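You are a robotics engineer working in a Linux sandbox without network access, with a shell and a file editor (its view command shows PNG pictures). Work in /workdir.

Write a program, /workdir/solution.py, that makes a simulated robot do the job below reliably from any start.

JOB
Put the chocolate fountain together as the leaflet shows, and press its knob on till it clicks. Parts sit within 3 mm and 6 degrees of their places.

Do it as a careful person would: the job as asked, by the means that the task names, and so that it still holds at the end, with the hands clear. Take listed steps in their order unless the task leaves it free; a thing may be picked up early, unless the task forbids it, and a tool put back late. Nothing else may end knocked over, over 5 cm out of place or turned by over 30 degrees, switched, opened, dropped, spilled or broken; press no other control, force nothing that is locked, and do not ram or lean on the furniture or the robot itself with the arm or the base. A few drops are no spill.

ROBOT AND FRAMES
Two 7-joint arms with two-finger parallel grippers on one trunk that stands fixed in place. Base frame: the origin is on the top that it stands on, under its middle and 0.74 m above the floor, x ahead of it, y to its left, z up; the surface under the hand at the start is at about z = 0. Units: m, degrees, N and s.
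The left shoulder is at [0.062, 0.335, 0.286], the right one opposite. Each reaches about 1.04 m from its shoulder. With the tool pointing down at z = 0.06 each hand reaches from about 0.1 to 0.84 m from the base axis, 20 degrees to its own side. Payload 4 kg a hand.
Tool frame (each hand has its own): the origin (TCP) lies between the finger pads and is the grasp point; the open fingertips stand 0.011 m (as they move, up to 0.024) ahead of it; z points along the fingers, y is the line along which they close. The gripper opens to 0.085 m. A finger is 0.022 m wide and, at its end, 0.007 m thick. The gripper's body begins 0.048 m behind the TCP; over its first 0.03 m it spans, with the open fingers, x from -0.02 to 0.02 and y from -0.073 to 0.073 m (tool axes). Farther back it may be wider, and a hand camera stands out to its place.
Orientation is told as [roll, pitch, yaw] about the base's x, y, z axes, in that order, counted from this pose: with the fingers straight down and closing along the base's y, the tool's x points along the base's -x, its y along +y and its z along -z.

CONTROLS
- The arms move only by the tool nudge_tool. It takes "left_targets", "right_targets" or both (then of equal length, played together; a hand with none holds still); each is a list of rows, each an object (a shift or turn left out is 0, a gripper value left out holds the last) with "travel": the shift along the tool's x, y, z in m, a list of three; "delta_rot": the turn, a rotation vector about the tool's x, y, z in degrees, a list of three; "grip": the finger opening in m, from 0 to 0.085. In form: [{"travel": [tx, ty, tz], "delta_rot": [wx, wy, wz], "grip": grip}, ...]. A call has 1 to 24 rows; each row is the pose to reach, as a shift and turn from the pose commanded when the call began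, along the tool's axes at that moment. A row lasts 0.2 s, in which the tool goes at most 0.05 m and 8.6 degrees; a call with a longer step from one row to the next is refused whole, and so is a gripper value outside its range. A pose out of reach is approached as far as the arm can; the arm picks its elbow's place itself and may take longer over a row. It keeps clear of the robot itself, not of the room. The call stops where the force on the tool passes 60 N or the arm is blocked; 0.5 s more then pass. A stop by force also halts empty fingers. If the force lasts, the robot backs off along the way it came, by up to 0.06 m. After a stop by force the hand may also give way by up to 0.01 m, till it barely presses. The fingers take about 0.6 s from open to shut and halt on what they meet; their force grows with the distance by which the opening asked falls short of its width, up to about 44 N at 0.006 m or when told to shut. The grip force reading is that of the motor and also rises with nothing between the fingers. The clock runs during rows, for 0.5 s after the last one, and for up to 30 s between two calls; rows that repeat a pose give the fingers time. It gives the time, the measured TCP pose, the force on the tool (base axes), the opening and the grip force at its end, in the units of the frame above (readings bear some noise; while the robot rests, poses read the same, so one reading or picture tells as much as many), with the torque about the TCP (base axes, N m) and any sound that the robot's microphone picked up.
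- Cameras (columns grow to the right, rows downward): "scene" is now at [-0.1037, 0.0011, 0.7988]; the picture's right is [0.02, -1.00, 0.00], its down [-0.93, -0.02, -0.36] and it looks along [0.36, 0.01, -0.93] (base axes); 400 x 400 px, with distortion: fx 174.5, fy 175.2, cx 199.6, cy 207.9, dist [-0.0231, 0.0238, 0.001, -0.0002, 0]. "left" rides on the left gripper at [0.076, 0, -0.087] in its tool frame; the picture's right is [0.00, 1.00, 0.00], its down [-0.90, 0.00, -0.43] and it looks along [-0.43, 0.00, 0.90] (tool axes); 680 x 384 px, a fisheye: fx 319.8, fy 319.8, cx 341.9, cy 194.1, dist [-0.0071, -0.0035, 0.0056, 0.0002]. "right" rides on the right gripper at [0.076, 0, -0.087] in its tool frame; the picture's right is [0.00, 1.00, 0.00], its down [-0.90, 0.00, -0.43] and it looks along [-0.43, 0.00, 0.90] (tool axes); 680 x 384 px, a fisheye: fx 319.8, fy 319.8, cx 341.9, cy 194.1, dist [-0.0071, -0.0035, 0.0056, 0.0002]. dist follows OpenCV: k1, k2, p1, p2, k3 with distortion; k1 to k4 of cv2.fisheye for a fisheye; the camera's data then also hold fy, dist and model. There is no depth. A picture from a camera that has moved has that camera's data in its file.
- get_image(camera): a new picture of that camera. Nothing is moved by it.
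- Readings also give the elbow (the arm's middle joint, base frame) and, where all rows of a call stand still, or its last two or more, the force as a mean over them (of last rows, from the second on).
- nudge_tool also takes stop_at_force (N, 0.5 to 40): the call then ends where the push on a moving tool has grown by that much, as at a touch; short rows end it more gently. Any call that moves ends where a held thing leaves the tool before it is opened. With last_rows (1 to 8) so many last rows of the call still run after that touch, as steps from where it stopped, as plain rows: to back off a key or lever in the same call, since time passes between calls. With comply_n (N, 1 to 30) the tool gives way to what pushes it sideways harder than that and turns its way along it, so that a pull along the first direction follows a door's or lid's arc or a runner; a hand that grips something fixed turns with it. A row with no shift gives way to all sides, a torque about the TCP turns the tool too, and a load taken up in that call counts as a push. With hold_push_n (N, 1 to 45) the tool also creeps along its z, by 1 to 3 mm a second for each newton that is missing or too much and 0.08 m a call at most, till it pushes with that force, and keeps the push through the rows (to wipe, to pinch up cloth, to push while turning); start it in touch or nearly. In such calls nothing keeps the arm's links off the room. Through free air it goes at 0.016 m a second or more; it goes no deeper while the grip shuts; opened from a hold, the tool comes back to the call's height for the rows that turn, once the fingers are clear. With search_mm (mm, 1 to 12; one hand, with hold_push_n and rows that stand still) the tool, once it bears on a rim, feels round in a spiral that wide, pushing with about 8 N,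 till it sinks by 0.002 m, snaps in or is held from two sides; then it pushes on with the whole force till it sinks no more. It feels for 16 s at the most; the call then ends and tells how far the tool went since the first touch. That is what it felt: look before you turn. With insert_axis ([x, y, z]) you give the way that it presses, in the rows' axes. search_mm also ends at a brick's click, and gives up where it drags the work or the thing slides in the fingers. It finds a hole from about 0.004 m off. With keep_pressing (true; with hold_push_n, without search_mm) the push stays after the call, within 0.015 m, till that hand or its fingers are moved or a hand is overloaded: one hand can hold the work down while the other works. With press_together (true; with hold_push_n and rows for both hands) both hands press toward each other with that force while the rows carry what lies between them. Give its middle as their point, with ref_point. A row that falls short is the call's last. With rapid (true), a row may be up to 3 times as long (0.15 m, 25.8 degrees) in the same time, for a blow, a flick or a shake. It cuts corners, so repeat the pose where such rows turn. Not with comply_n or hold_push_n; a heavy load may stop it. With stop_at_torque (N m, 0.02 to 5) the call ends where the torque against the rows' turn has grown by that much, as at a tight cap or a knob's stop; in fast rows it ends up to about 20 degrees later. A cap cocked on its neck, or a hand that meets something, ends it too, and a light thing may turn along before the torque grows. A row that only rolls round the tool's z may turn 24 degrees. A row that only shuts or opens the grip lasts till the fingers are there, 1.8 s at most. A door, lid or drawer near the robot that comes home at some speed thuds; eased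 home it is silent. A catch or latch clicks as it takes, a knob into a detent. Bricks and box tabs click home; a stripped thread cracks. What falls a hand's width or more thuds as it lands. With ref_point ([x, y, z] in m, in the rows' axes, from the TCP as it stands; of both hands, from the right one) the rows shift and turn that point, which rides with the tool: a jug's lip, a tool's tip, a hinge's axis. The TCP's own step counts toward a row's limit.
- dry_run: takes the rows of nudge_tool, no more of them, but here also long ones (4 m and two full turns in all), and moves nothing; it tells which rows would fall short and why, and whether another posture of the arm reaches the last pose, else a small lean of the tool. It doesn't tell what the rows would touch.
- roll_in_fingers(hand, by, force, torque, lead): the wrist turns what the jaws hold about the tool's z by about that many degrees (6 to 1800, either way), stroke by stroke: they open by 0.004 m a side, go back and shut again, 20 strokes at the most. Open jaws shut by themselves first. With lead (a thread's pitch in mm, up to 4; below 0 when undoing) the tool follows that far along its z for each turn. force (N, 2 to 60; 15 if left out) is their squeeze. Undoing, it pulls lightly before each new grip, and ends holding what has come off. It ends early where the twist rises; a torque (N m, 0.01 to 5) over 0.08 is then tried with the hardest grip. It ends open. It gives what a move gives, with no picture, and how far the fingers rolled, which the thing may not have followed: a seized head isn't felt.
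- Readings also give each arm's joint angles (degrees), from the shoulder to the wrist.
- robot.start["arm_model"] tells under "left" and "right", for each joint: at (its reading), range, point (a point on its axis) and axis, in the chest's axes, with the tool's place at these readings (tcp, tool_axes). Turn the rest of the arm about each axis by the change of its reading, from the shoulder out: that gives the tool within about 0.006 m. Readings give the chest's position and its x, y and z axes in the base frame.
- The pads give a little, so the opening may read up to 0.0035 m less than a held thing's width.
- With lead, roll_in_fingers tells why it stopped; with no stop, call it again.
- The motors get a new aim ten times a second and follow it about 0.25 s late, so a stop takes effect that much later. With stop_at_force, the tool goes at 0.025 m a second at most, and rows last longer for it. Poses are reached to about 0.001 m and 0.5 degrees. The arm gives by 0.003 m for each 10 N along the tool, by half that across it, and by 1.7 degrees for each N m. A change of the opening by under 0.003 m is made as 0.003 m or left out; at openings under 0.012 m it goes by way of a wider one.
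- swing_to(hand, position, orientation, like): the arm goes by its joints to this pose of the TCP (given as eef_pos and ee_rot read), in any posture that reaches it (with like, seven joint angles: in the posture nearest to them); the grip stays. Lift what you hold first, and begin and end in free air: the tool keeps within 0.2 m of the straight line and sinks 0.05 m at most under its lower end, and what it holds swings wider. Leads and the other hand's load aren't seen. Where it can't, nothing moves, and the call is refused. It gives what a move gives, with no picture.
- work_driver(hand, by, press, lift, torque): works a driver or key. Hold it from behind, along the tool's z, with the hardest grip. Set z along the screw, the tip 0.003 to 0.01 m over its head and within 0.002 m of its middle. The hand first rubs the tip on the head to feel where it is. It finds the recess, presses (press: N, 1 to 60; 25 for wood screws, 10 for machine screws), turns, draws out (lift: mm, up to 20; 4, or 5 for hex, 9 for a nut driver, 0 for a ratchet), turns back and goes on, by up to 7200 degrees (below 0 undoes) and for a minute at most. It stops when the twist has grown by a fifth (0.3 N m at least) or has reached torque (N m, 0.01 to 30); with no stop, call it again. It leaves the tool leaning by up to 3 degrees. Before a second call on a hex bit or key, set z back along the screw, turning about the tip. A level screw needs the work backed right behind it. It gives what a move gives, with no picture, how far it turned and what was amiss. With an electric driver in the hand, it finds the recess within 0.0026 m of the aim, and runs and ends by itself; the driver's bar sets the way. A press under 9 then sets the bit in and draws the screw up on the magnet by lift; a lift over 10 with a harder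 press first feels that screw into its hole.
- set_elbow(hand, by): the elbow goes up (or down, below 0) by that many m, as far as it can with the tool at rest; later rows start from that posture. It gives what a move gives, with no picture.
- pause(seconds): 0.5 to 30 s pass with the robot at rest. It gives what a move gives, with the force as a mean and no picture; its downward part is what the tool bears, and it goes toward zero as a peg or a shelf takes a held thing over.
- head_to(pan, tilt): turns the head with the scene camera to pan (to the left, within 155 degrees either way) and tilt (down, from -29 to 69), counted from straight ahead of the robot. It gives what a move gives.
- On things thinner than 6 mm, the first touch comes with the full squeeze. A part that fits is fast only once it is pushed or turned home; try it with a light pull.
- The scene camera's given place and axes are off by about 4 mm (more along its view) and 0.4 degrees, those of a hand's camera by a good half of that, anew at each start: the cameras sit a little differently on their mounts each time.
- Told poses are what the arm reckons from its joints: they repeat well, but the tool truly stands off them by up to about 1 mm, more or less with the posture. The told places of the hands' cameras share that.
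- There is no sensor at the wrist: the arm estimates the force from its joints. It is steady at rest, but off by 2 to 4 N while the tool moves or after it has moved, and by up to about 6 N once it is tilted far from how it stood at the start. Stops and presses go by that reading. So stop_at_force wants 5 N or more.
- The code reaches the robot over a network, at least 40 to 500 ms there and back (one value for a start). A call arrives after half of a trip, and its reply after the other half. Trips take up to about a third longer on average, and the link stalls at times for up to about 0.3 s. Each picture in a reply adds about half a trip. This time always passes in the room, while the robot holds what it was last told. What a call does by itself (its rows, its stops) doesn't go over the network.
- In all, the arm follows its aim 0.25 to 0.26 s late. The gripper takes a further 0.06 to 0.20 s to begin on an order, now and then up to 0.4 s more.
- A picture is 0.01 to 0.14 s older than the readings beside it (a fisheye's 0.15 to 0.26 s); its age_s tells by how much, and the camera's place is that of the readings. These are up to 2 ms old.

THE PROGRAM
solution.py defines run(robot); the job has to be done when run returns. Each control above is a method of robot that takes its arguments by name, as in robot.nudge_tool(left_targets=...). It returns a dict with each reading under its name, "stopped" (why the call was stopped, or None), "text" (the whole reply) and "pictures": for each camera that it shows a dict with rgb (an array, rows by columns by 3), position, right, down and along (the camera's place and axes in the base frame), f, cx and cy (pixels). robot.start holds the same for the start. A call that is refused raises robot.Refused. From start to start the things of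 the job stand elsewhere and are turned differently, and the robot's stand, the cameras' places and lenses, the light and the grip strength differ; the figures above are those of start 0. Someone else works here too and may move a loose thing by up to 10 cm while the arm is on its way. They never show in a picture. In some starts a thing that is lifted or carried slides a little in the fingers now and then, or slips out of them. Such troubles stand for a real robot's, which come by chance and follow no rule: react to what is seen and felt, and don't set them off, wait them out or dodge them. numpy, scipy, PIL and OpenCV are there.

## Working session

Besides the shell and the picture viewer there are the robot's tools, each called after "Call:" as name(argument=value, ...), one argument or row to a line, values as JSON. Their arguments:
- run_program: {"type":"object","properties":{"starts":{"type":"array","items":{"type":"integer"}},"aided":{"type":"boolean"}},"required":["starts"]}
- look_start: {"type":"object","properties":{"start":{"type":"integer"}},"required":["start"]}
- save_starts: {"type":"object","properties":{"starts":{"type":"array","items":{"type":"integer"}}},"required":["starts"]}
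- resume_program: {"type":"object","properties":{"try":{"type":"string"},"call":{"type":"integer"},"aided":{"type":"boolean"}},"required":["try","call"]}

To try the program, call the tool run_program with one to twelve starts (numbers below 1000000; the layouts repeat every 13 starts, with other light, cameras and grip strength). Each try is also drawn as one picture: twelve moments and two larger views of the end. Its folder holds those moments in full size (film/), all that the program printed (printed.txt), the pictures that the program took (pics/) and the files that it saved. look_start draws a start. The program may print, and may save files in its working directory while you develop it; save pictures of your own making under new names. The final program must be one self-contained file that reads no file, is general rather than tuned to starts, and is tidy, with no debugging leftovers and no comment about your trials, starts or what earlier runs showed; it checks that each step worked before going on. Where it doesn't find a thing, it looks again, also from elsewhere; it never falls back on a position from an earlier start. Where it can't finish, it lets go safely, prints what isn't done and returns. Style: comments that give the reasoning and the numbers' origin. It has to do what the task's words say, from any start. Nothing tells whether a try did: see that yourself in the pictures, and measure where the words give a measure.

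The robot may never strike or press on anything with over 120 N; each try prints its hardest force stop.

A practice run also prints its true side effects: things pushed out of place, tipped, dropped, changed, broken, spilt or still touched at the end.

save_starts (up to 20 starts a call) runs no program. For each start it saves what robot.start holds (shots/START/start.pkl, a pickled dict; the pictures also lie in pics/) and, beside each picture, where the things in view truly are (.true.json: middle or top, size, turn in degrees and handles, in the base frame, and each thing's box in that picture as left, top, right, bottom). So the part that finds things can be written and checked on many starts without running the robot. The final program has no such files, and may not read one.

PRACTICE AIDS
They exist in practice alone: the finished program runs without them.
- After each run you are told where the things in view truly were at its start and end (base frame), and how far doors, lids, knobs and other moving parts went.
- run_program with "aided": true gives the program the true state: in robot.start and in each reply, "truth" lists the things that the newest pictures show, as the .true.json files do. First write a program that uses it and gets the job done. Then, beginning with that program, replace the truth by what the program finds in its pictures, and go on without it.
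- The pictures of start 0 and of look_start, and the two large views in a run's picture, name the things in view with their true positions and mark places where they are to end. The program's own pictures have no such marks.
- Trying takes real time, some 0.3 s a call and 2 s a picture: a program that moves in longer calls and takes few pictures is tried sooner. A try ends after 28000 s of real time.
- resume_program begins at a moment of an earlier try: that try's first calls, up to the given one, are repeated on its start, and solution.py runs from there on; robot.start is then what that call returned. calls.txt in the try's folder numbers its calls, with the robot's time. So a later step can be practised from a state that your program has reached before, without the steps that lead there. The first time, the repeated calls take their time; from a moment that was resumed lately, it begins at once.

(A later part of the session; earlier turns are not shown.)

View /workdir/pics/all_scene.png

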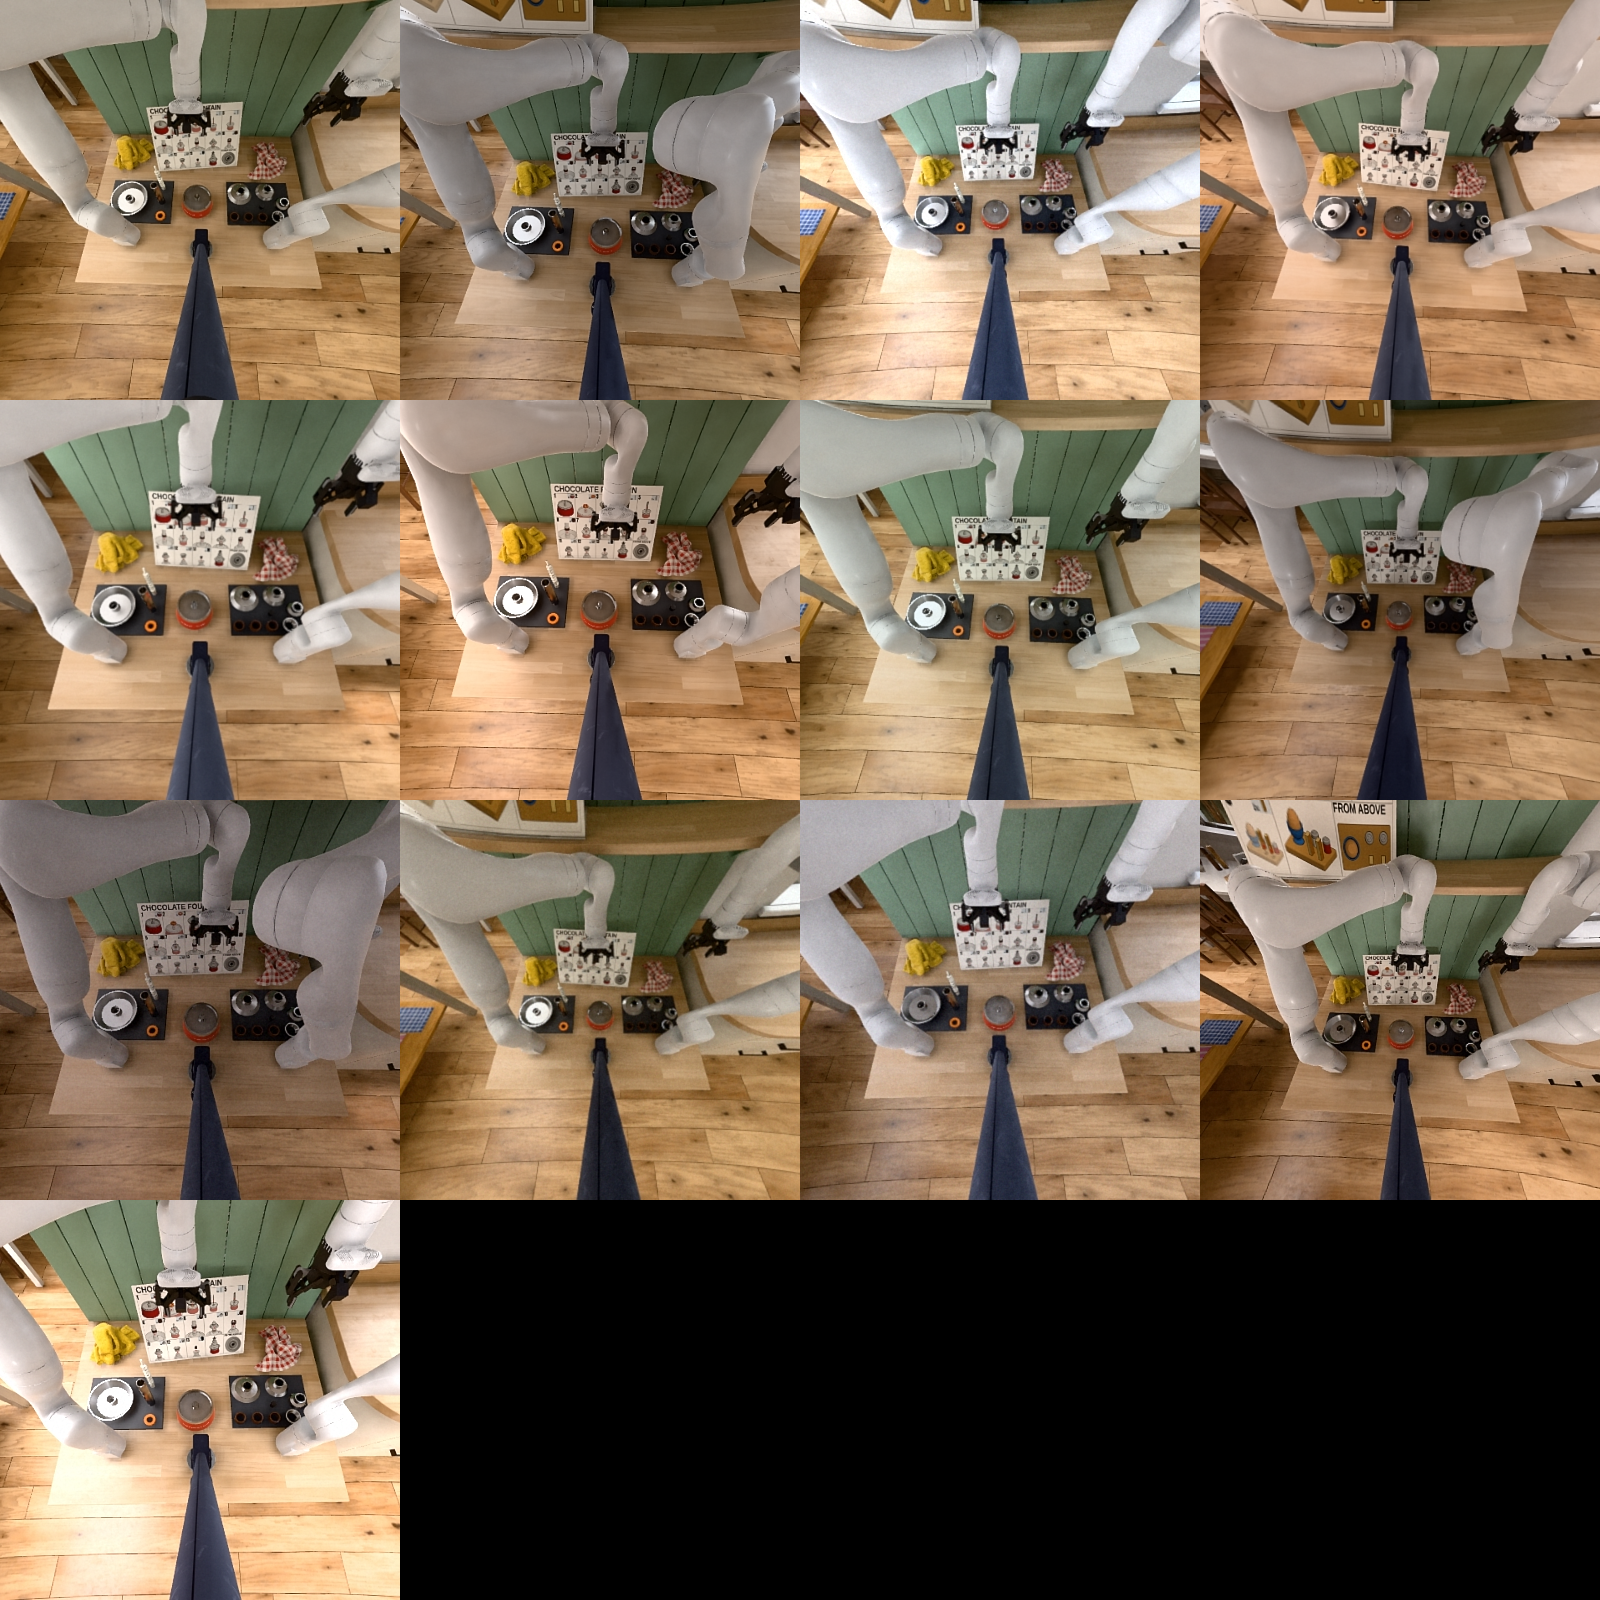

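```bash
mkdir -p /workdir/dev; cd /workdir; cat > dev/base0.py <<'EOF'
import numpy as np, cv2, pickle, time
from scipy.spatial.transform import Rotation as Rot
R0 = np.diag([-1.0, 1.0, -1.0])
def rot(roll=0, pitch=0, yaw=0):
    return Rot.from_euler('xyz', [roll, pitch, yaw], degrees=True).as_matrix() @ R0
class Arm:
    def __init__(s, robot, side):
        s.r = robot; s.side = side; s.last = robot.start
        s.p = np.array(robot.start[side + '_eef_pos']); s.R = rot(*robot.start[side + '_ee_rot'])
    def meas(s, o):
        return np.array(o[s.side + '_eef_pos']), rot(*o[s.side + '_ee_rot'])
    def rows(s, p, R, step=0.045, astep=8.0, grip=None, n=None):
        d = s.R.T @ (np.array(p) - s.p); w = Rot.from_matrix(s.R.T @ R).as_rotvec(degrees=True)
        n = n or max(1, int(np.ceil(max(np.linalg.norm(d) / step, np.linalg.norm(w) / astep))))
        rows = [dict(travel=list(map(float, d * k / n)), delta_rot=list(map(float, w * k / n))) for k in range(1, n + 1)]
        if grip is not None:
            for r in rows: r['grip'] = grip
        return rows
    def go(s, p, R=None, grip=None, step=0.045, astep=8.0, hold=0, **kw):
        R = s.R if R is None else R
        p = np.array(p, float)
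        rows = s.rows(p, R, step, astep, grip)
        if len(rows) + hold > 24:
            w = Rot.from_matrix(s.R.T @ R).as_rotvec()
            s.go((s.p + p) / 2, s.R @ Rot.from_rotvec(w / 2).as_matrix(), grip, step, astep, **kw)
            return s.go(p, R, grip, step, astep, hold, **kw)
        rows += [rows[-1]] * hold
        o = s.r.nudge_tool(**{s.side + '_targets': rows}, **kw)
        s.p, s.R = p, R
        pm, Rm = s.meas(o)
        if o['stopped'] or np.linalg.norm(pm - p) > 0.004:
            s.p, s.R = pm, Rm
        s.last = o
        print(s.side, 't', o['t'], 'to', p.round(4), 'at', pm, o[s.side + '_ee_rot'], 'F', o[s.side + '_contact_force'], 'w', o[s.side + '_gripper_width'], o[s.side + '_gripper_force'], 'J', o[s.side + '_joint angles'], 'el', o[s.side + '_elbow'], o['stopped'], list(o['pictures']))
        return o
EOF
cat dev/base0.py > solution.py; cat >> solution.py <<'EOF'
def run(robot):
    L = Arm(robot, 'left'); R = Arm(robot, 'right')
    o = L.go([0.36, 0.03, 0.30], rot(0, -30, 0))
    print(o['text'])
    print(o.keys())
    robot.get_image(camera='left')
    for y in (0.15, 0.03, -0.09):
        L.go([0.43, y, 0.24], rot(0, -30, 0)); robot.get_image(camera='left')
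    for y in (-0.09, 0.03, 0.15):
        L.go([0.41, y, 0.15], rot(0, -20, 0)) if y < 0.1 else L.go([0.41, 0.11, 0.15], rot(0, -20, 0))
        robot.get_image(camera='left')
    L.go([0.36, 0.1, 0.32], rot(0, 0, 0))
    L.go([0.225, 0.023, 0.25]); robot.get_image(camera='left')
    L.go([0.225, 0.023, 0.15]); robot.get_image(camera='left')
    L.go([0.225, 0.023, 0.30]); 
    L.go([0.23, 0.2, 0.30]); robot.get_image(camera='left')
    L.go([0.23, 0.2, 0.24]); robot.get_image(camera='left')
    L.go([0.235, 0.352, 0.24]); robot.get_image(camera='left')
    L.go([0.235, 0.352, 0.10]); robot.get_image(camera='left')
    R.go([0.25, -0.28, 0.25]); robot.get_image(camera='right')
    R.go([0.2, -0.28, 0.12]); robot.get_image(camera='right')
    R.go([0.283, -0.188, 0.09]); robot.get_image(camera='right')
    R.go([0.21, -0.288, 0.08]); o = robot.get_image(camera='right')
    print(o['text'], o.keys())
EOF
```

```text
(no output)
```

Call:
run_program(
  starts=[0],
  aided=true,
)

```text
start 0: the program ran to its end; ended at 35 s after 36 calls; force stops 0; side effects: none; picture: runs/002_start0/film.png
truly, at the start (base frame, m): chocolate fountain base middle [0.225, 0.023, 0.056], turned -108.0 degrees; orange seal ring middle [0.155, 0.197, 0.015], turned -90.0 degrees; fountain basin middle [0.235, 0.352, 0.026], turned -90.0 degrees; auger middle [0.305, 0.197, 0.105], turned -90.0 degrees; fountain column middle [0.23, 0.197, 0.095], turned -90.0 degrees; spacer ring middle [0.155, -0.153, 0.021], turned -90.0 degrees; large tier middle [0.283, -0.188, 0.028], turned -90.0 degrees; spacer ring middle [0.155, -0.219, 0.021], turned -90.0 degrees; middle tier middle [0.295, -0.318, 0.028], turned -90.0 degrees; spacer ring middle [0.155,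 -0.285, 0.021], turned -90.0 degrees; small tier middle [0.227, -0.39, 0.028], turned -90.0 degrees; fountain crown middle [0.155, -0.353, 0.024], turned -90.0 degrees; auger knob middle [0.21, -0.288, 0.022], turned -90.0 degrees; leaflet middle [0.526, 0.033, 0.133], turned -84.0 degrees; checked napkin middle [0.498, -0.354, 0.022], its own corners [[0.587, -0.297, 0.001], [0.525, -0.405, 0.001], [0.519, -0.43, 0.001], [0.391, -0.235, 0.001]], 26% lying open; tiers board middle [0.235, -0.278, 0.005], turned -90.0 degrees
truly, at the end (base frame, m): chocolate fountain base middle [0.225, 0.023, 0.056], turned -108.0 degrees; orange seal ring middle [0.155, 0.197, 0.015], turned -90.0 degrees; fountain basin middle [0.235, 0.352, 0.026], turned -90.0 degrees; auger middle [0.305, 0.197, 0.105], turned -90.0 degrees; fountain column middle [0.23, 0.197, 0.095], turned -90.0 degrees; spacer ring middle [0.155, -0.153, 0.021], turned -90.0 degrees; large tier middle [0.283, -0.188, 0.028], turned -90.0 degrees; spacer ring middle [0.155, -0.219, 0.021], turned -90.0 degrees; middle tier middle [0.295, -0.318, 0.028], turned -90.0 degrees; spacer ring middle [0.155, -0.285, 0.021], turned -90.0 degrees; small tier middle [0.227, -0.39, 0.028], turned -90.0 degrees; fountain crown middle [0.155, -0.353, 0.024], turned -90.0 degrees; auger knob middle [0.21, -0.288, 0.022], turned -90.0 degrees; tiers board middle [0.235, -0.278, 0.005], turned -90.0 degrees; basin board middle [0.235, 0.302, 0.018], turned -90.0 degrees; checked napkin middle [0.498, -0.354, 0.022], its own corners [[0.587, -0.297, 0.001], [0.525, -0.405, 0.001], [0.519, -0.43, 0.001], [0.391, -0.235, 0.001]], 26% lying open
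.1] w 0.0851 0.1 J [26.4, 19.6, -19.2, 122.4, 41.7, 30.8, 101.5] el [0.1871, 0.273, 0.683] None []
left t 12.0 to [0.36 0.1  0.32] at [0.3595 0.1    0.3198] [-0.1, -0.2, -0.1] F [0.3, -0.1, 0.6] w 0.0851 0.1 J [10.9, 12.1, -32.7, 92.6, 6.7, 77.1, 135.6] el [0.144, 0.3201, 0.698] None []
left t 14.1 to [0.225 0.023 0.25 ] at [0.226  0.0233 0.2501] [-0.1, -0.2, -0.1] F [0.7, 0.9, 0.5] w 0.0851 0.1 J [28.5, 12.7, -39.5, 106.6, 9.1, 63.7, 108.7] el [0.141, 0.2941, 0.6969] None []
left t 15.3 to [0.225 0.023 0.15 ] at [0.2256 0.0234 0.15  ] [0.1, -0.1, -0.1] F [-0.2, 1.6, 0.9] w 0.0851 0.0 J [33.8, 22.3, -35.9, 117.1, 18.1, 46.0, 99.6] el [0.1942, 0.2491, 0.676] None []
left t 16.9 to [0.225 0.023 0.3  ] at [0.2255 0.0234 0.3006] [0.0, -0.1, 0.0] F [1.1, -0.8, -0.4] w 0.0851 0.0 J [25.9, 9.8, -41.5, 99.8, 6.9, 73.0, 111.0] el [0.124, 0.3069, 0.7009] None []
left t 18.2 to [0.23 0.2  0.3 ] at [0.2297 0.2004 0.3005] [-0.4, 0.0, 0.0] F [0.6, -0.6, 0.2] w 0.0851 0.0 J [8.1, -13.0, -21.6, 117.8, -5.2, 74.2, 152.3] el [-0.0351, 0.3489, 0.6949] None []
left t 19.4 to [0.23 0.2  0.24] at [0.2306 0.2004 0.2405] [0.1, 0.1, -0.1] F [0.8, 0.3, 0.9] w 0.0851 0.0 J [9.0, -8.5, -23.7, 126.5, -3.8, 61.4, 149.5] el [-0.003, 0.3461, 0.7019] None []
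left t 21.1 to [0.235 0.352 0.24 ] at [0.2355 0.3521 0.2402] [-0.2, 0.0, -0.1] F [-0.2, -1.5, 0.0] w 0.0851 0.0 J [23.5, -16.3, 23.1, 132.0, 6.9, 63.3, 175.7] el [-0.044, 0.3822, 0.6902] None []
left t 22.7 to [0.235 0.352 0.1  ] at [0.236  0.3513 0.1506] [0.1, 0.5, -0.1] F [0.5, -1.7, 0.9] w 0.0851 0.0 J [57.3, -7.1, 60.4, 145.1, 10.0, 39.4, 175.3] el [0.042, 0.3739, 0.7039] None []
right t 24.4 to [ 0.25 -0.28  0.25] at [ 0.2503 -0.2801  0.2497] [-0.3, -0.1, -0.1] F [1.6, 0.0, -0.3] w 0.0851 0.0 J [94.7, -28.8, 51.1, 129.1, 23.6, 71.6, 124.7] el [0.084, -0.5269, 0.6568] None []
right t 29.9 to [ 0.2  -0.28  0.12] at [ 0.2122 -0.2801  0.1514] [0.0, 0.1, -0.1] F [1.0, -1.2, 0.8] w 0.0851 0.1 J [-27.2, -5.6, -40.1, 145.1, -5.7, 39.4, 171.5] el [0.0171, -0.3149, 0.7041] None []
right t 31.7 to [ 0.283 -0.188  0.09 ] at [ 0.2828 -0.1871  0.0891] [-0.1, 0.1, -0.1] F [1.0, -1.1, -1.3] w 0.0851 0.0 J [6.5, 22.4, -32.6, 135.9, 26.2, 27.6, 119.2] el [0.217, -0.3181, 0.676] None []
right t 34.5 to [ 0.21  -0.288  0.08 ] at [ 0.2462 -0.2387  0.0847] [0.0, 0.3, 0.1] F [1.1, -0.9, 0.3] w 0.0851 0.1 J [-27.3, 40.0, -77.8, 144.9, 62.0, 45.1, 80.1] el [0.291, -0.461, 0.6121] None []
taken dict_keys(['stopped', 'text', 'taken', 'truth', 'pictures'])
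```

```bash
cd /workdir; ls runs/002_start0 runs/002_start0/pics runs/002_start0/film; head -c 3500 runs/002_start0/printed.txt; cat runs/002_start0/calls.txt | head -20
```

```text
runs/002_start0:
calls.txt
film
film.png
pics
printed.txt
solution.py

runs/002_start0/film:
00_0s.png
01_6s.png
02_6s.png
03_12s.png
04_12s.png
05_18s.png
06_18s.png
07_24s.png
08_24s.png
09_30s.png
10_30s.png
11_35s.png

runs/002_start0/pics:
000_left.json
000_left.png
000_right.json
000_right.png
000_scene.json
000_scene.png
002_left.json
002_left.png
004_left.json
004_left.png
006_left.json
006_left.png
009_left.json
009_left.png
011_left.json
011_left.png
013_left.json
013_left.png
015_left.json
015_left.png
019_left.json
019_left.png
021_left.json
021_left.png
025_left.json
025_left.png
027_left.json
027_left.png
029_left.json
029_left.png
031_left.json
031_left.png
034_right.json
034_right.png
037_right.json
037_right.png
039_right.json
039_right.png
041_right.json
041_right.png
left t 1.4 to [0.36 0.03 0.3 ] at [0.3602 0.0304 0.3005] [0.0, -30.0, 0.2] F [-0.3, -0.8, 1.4] w 0.0851 0.0 J [44.3, 8.0, -22.2, 108.0, 36.7, 57.4, 95.4] el [0.104, 0.2949, 0.703] None []
t: 1.4
left_eef_pos: [0.3602, 0.0304, 0.3005]
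left_ee_rot: [0.0, -30.0, 0.2]
left_contact_force: [-0.3, -0.8, 1.4]
left_moment: [0.17, 0.39, -0.25]
left_gripper_width: 0.0851
left_gripper_force: 0.0
left_joint angles: [44.3, 8.0, -22.2, 108.0, 36.7, 57.4, 95.4]
left_elbow: [0.104, 0.2949, 0.703]
right_eef_pos: [0.3794, -0.3892, 0.363]
right_ee_rot: [0.0, 0.1, -0.1]
right_contact_force: [-0.1, 0.0, 0.0]
right_moment: [0.0, -0.01, 0.0]
right_gripper_width: 0.0851
right_gripper_force: 0.1
right_joint angles: [102.0, -35.1, 69.7, 96.0, 32.8, 96.5, 147.8]
right_elbow: [0.1178, -0.56, 0.634]
left joints allow a turn about the tool's z of: [80.0, -270.0]
chest position: [0.0, -0.0001, 0.2859]
chest axes: [[1.0, 0.0, 0.0], [0.0, 1.0, 0.0], [0.0, 0.0, 1.0]]
head pan, tilt: [1.1, 68.8]
dict_keys(['stopped', 'text', 't', 'left_eef_pos', 'left_ee_rot', 'left_contact_force', 'left_moment', 'left_gripper_width', 'left_gripper_force', 'left_joint angles', 'left_elbow', 'right_eef_pos', 'right_ee_rot', 'right_contact_force', 'right_moment', 'right_gripper_width', 'right_gripper_force', 'right_joint angles', 'right_elbow', "left joints allow a turn about the tool's z of", 'chest position', 'chest axes', 'head pan, tilt', 'truth', 'pictures'])
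left t 2.8 to [0.43 0.15 0.24] at [0.4297 0.1508 0.2402] [0.0, -29.9, 0.2] F [-0.3, -0.6, -0.1] w 0.0851 0.0 J [27.7, 5.3, -12.8, 123.5, 38.1, 33.7, 110.7] el [0.0961, 0.3171, 0.705] None []
left t 4.8 to [0.43 0.03 0.24] at [0.43   0.0303 0.24  ] [0.1, -30.0, 0.1] F [0.1, 0.2, -0.8] w 0.0851 0.1 J [40.5, 16.8, -17.2, 109.3, 43.6, 45.7, 94.7] el [0.1548, 0.2569, 0.6889] None []
left t 6.0 to [ 0.43 -0.09  0.24] at [ 0.43   -0.0889  0.2393] [0.3, -29.9, 0.2] F [0.4, 0.5, -0.5] w 0.0851 0.1 J [51.7, 29.2, -16.8, 90.1, 43.5, 57.0, 91.1] el [0.191, 0.174, 0.654] None []
left t 7.3 to [ 0.41 -0.09  0.15] at [ 0.4103 -0.0893  0.1509] [0.1, -20.1, -0.1] F [1.6, 0.0, 1.1] w 0.0851 0.0 J [47.4, 36.0, -19.4, 92.8, 39.3, 50.0, 92.5] el [0.2312, 0.153, 0.6269] None []
left t 9.2 to [0.41 0.03 0.15] at [0.4103 0.0293 0.1501] [0.1, -20.0, -0.1] F [-0.1, 0.1, 0.8] w 0.0851 0.2 J [36.4, 25.8, -19.4, 111.9, 41.1, 38.5, 95.3] el [0.209, 0.227, 0.666] None []
left t 10.3 to [0.41 0.11 0.15] at [0.4101 0.1104 0.15  ] [0.0, -20.0, -0.1] F [0.9, 0.1, 1.1] w 0.0851 0.1 J [26.4, 19.6, -19.2, 122.4, 41.7, 30.8, 101.5] el [0.1871, 0.273, 0.683] None []
left t 12.0 to [0.36 0.1  0.32] at [0.3595 0.1    0.3198] [-0.1, -0.2, -0.1] F [0.3, -0.1, 0.6] w 0.0851 0.1 J [10.9, 12.1, -32.7, 92.6, 6.7, 77.1, 135.6] el [0.144, 0.3201, 0.698] None []
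left t 14.1 to [0.225 0.023 0.25 ] at [0.226  0.0233 0.2501] [-0.1, -0.2, -0.1] F [0.7, 0.9, 0.5] w 0.0851 0.1 J [28.5, 12.7, -39.5, 106.6, 9.1, 63.7, 108.7] el [0.141, 0.2941, 0.6969] None []
left t 15.3 to [0.225 0.023 0.15 ] at [0.2256 0.0234 0.15  ] [0.1, -0.1, -0.1] F [-0.2, 1.6, 0.9] w 0.0851 0.0 J [33.8, 22.3, -35.9, 117.1, 18.1, 46.0, 99.6] el [0.1942, 0.2491, 0.676] None []
left t 16.9 to [0.225 0.023 0.3  ] at [0.2255 0.0234 0.3006] [0.0, -0.1, 0.0] F [1.1, -0.8, -0.4] w 0.0851 0.0 J [25.9, 9.8, -41.5, 99.8, 6.9, 73.0, 111.0] el [0.124, 0.3069, 0.7009] None []
left t 18.2 to [0.23 0.2  0.3 ] at [0.2297 0.2004 0.3005] [-0.4, 0.0, 0.0] F [0.6, -0.6, 0.2] w 0.0851 0.0 J [8.1, -13.0, -21.6, 117.8, -5.2, 74.2, 152.3] 1 1.4 s nudge_tool
2 1.4 s get_image
3 2.8 s nudge_tool
4 2.9 s get_image
5 4.8 s nudge_tool
6 4.9 s get_image
7 6.0 s nudge_tool
8 6.1 s get_image
9 7.3 s nudge_tool
10 7.3 s get_image
11 9.2 s nudge_tool
12 9.3 s get_image
13 10.3 s nudge_tool
14 10.3 s get_image
15 12.0 s nudge_tool
16 14.1 s nudge_tool
17 14.1 s get_image
18 15.3 s nudge_tool
19 15.3 s get_image
20 16.9 s nudge_tool
```

View /workdir/runs/002_start0/film.png

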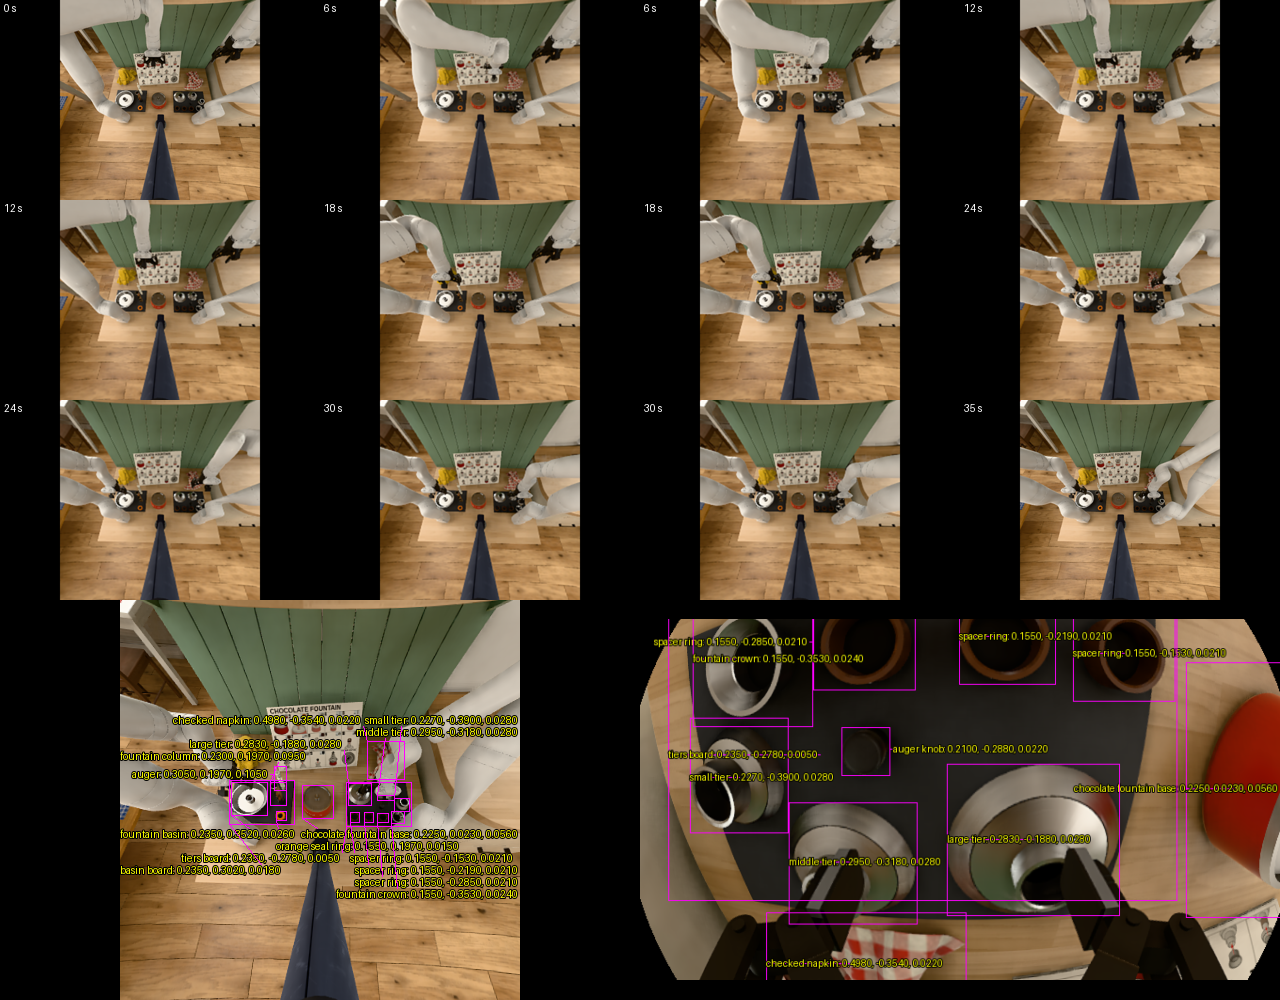

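```bash
cd /workdir; cat > dev/mont.py <<'EOF'
import sys
from PIL import Image
def mont(files, out, cols=2, scale=1.0, flip=True):
    ims=[Image.open(f).convert('RGB') for f in files]
    if flip: ims=[i.rotate(180) for i in ims]
    ims=[i.resize((int(i.width*scale),int(i.height*scale)),Image.LANCZOS) for i in ims]
    w=max(i.width for i in ims);h=max(i.height for i in ims)
    W=Image.new('RGB',(w*cols,h*((len(ims)+cols-1)//cols)))
    for k,i in enumerate(ims): W.paste(i,((k%cols)*w,(k//cols)*h))
    W.save(out)
if __name__=='__main__':
    mont(sys.argv[4:], sys.argv[1], int(sys.argv[2]), float(sys.argv[3]))
EOF
P=runs/002_start0/pics; python3 dev/mont.py pics/leaf1.png 1 2 $P/002_left.png $P/006_left.png; python3 dev/mont.py pics/leaf2.png 2 1.4 $P/004_left.png $P/009_left.png $P/015_left.png $P/011_left.png $P/013_left.png
```

```text
(no output)
```

View /workdir/pics/leaf1.png

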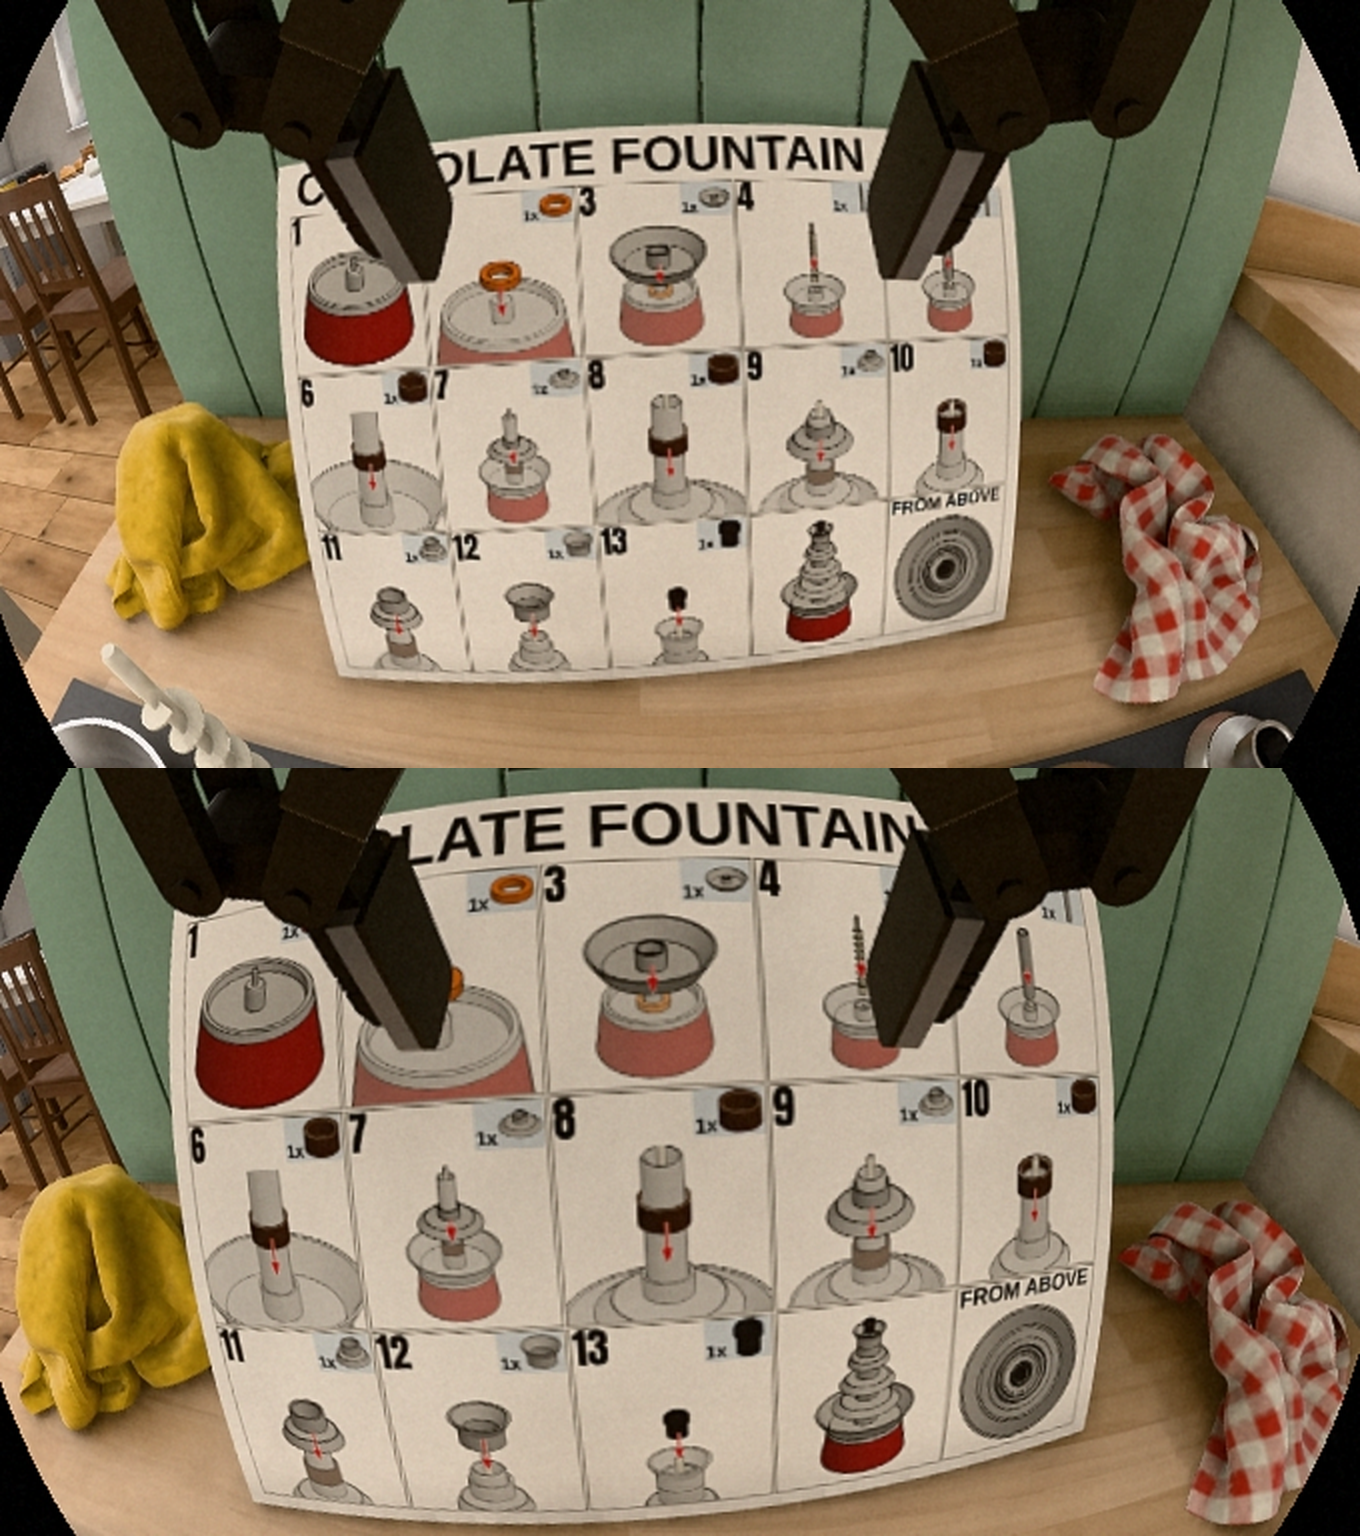

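View /workdir/pics/leaf2.png

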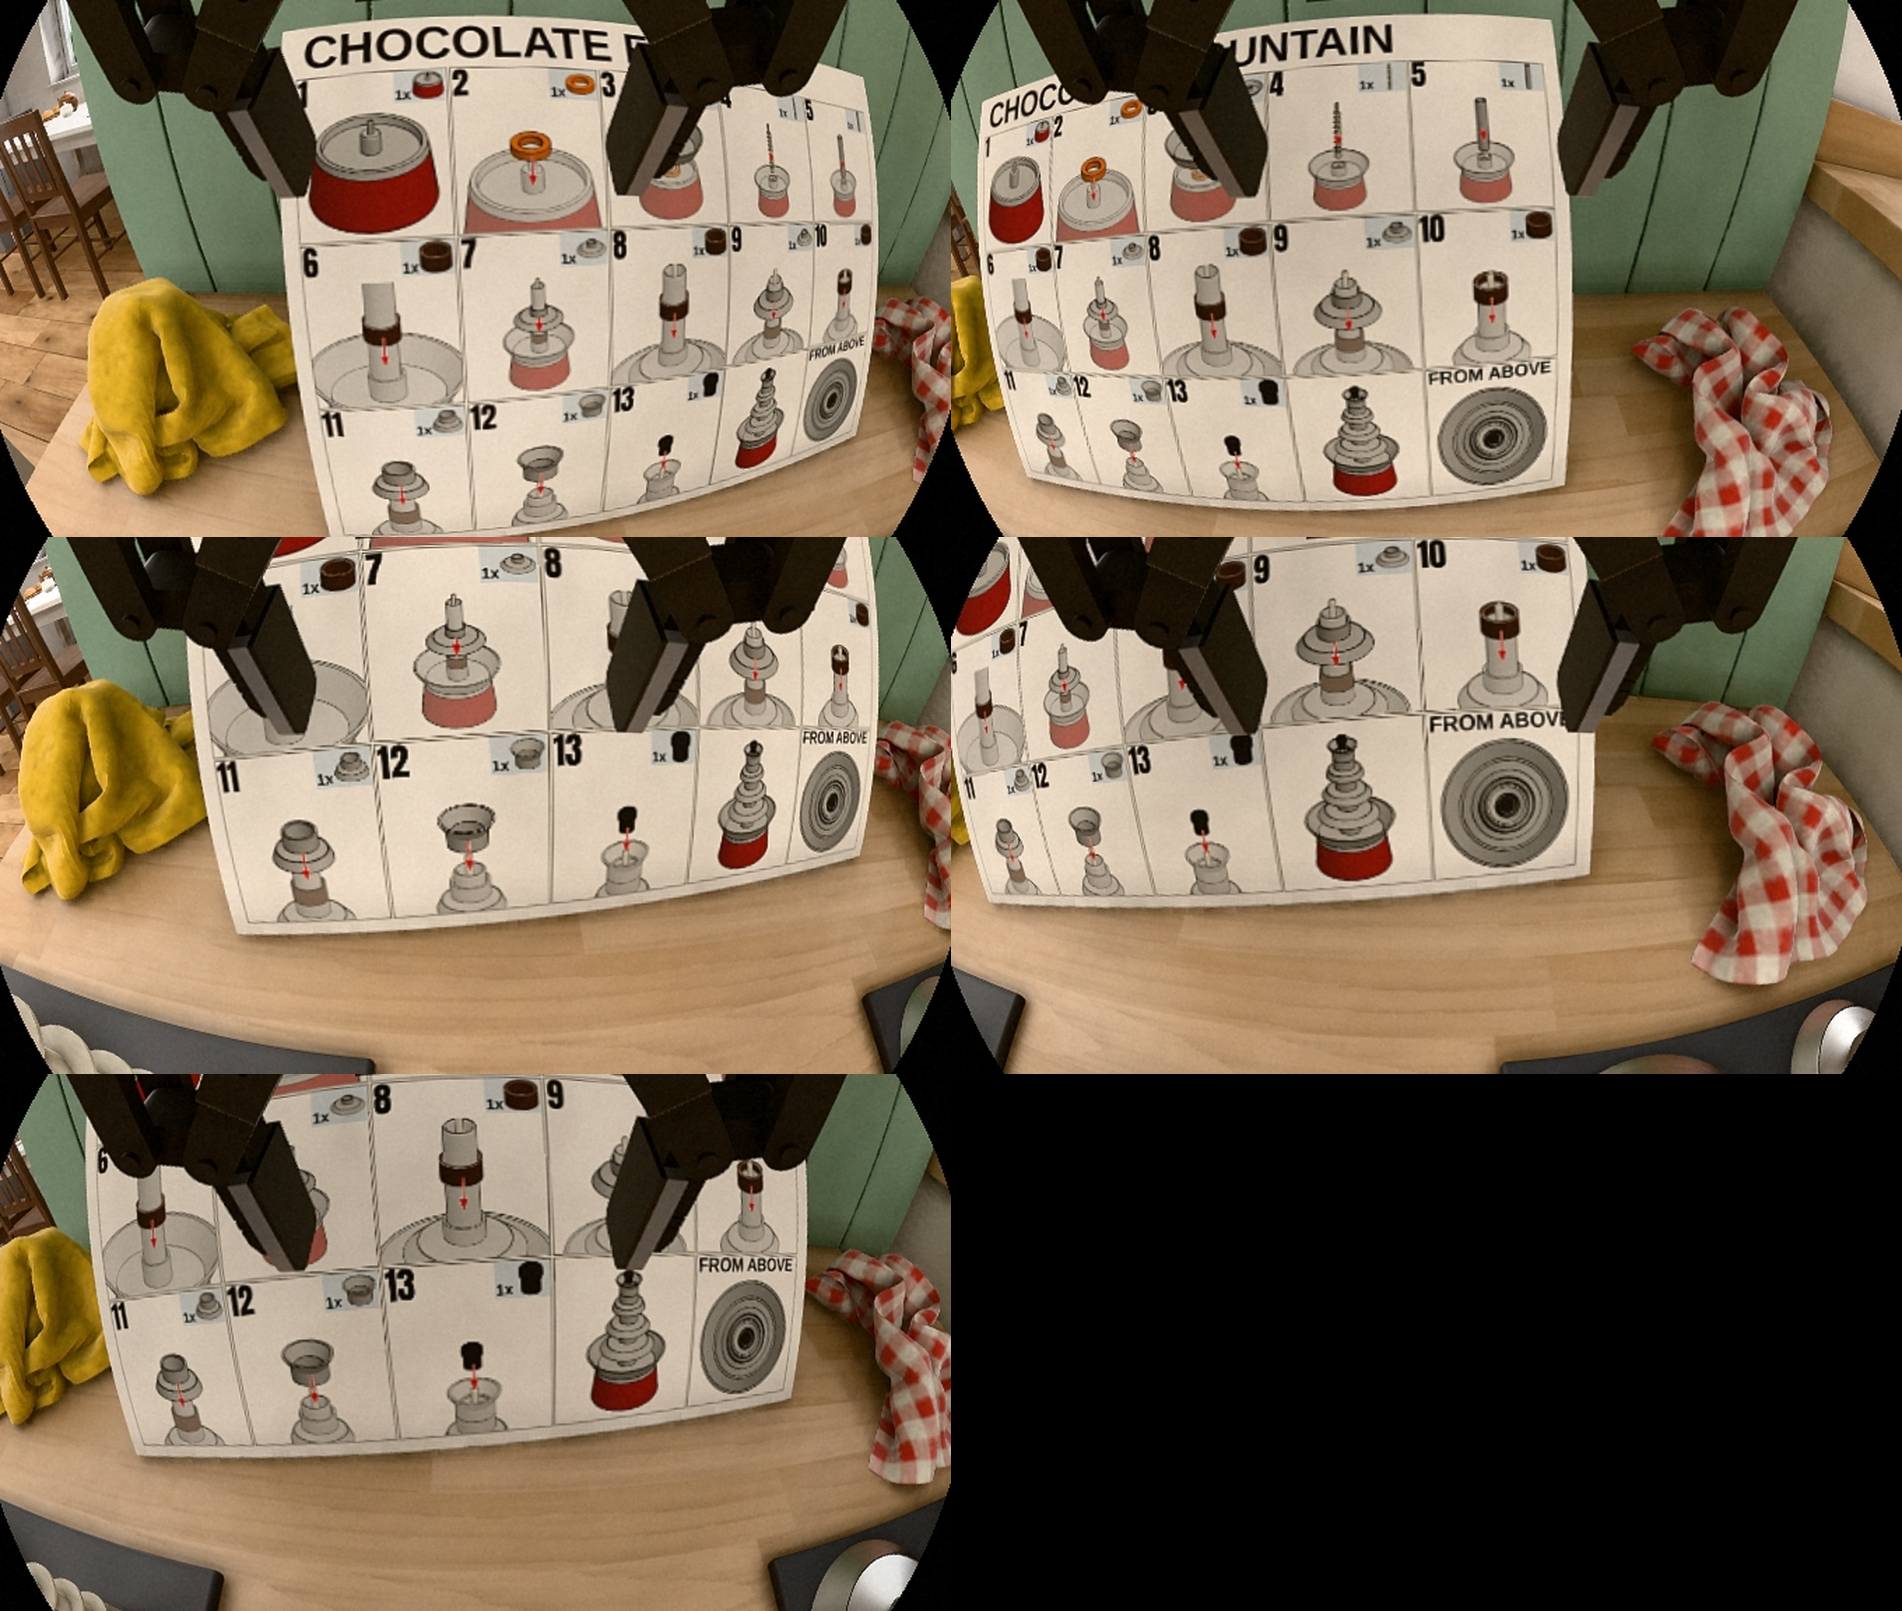

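```bash
cd /workdir; P=runs/002_start0/pics; python3 dev/mont.py pics/p1.png 2 1.3 $P/019_left.png $P/021_left.png $P/025_left.png $P/027_left.png $P/029_left.png $P/031_left.png; python3 dev/mont.py pics/p2.png 2 1.3 $P/0*_right.png
```

```text
(no output)
```

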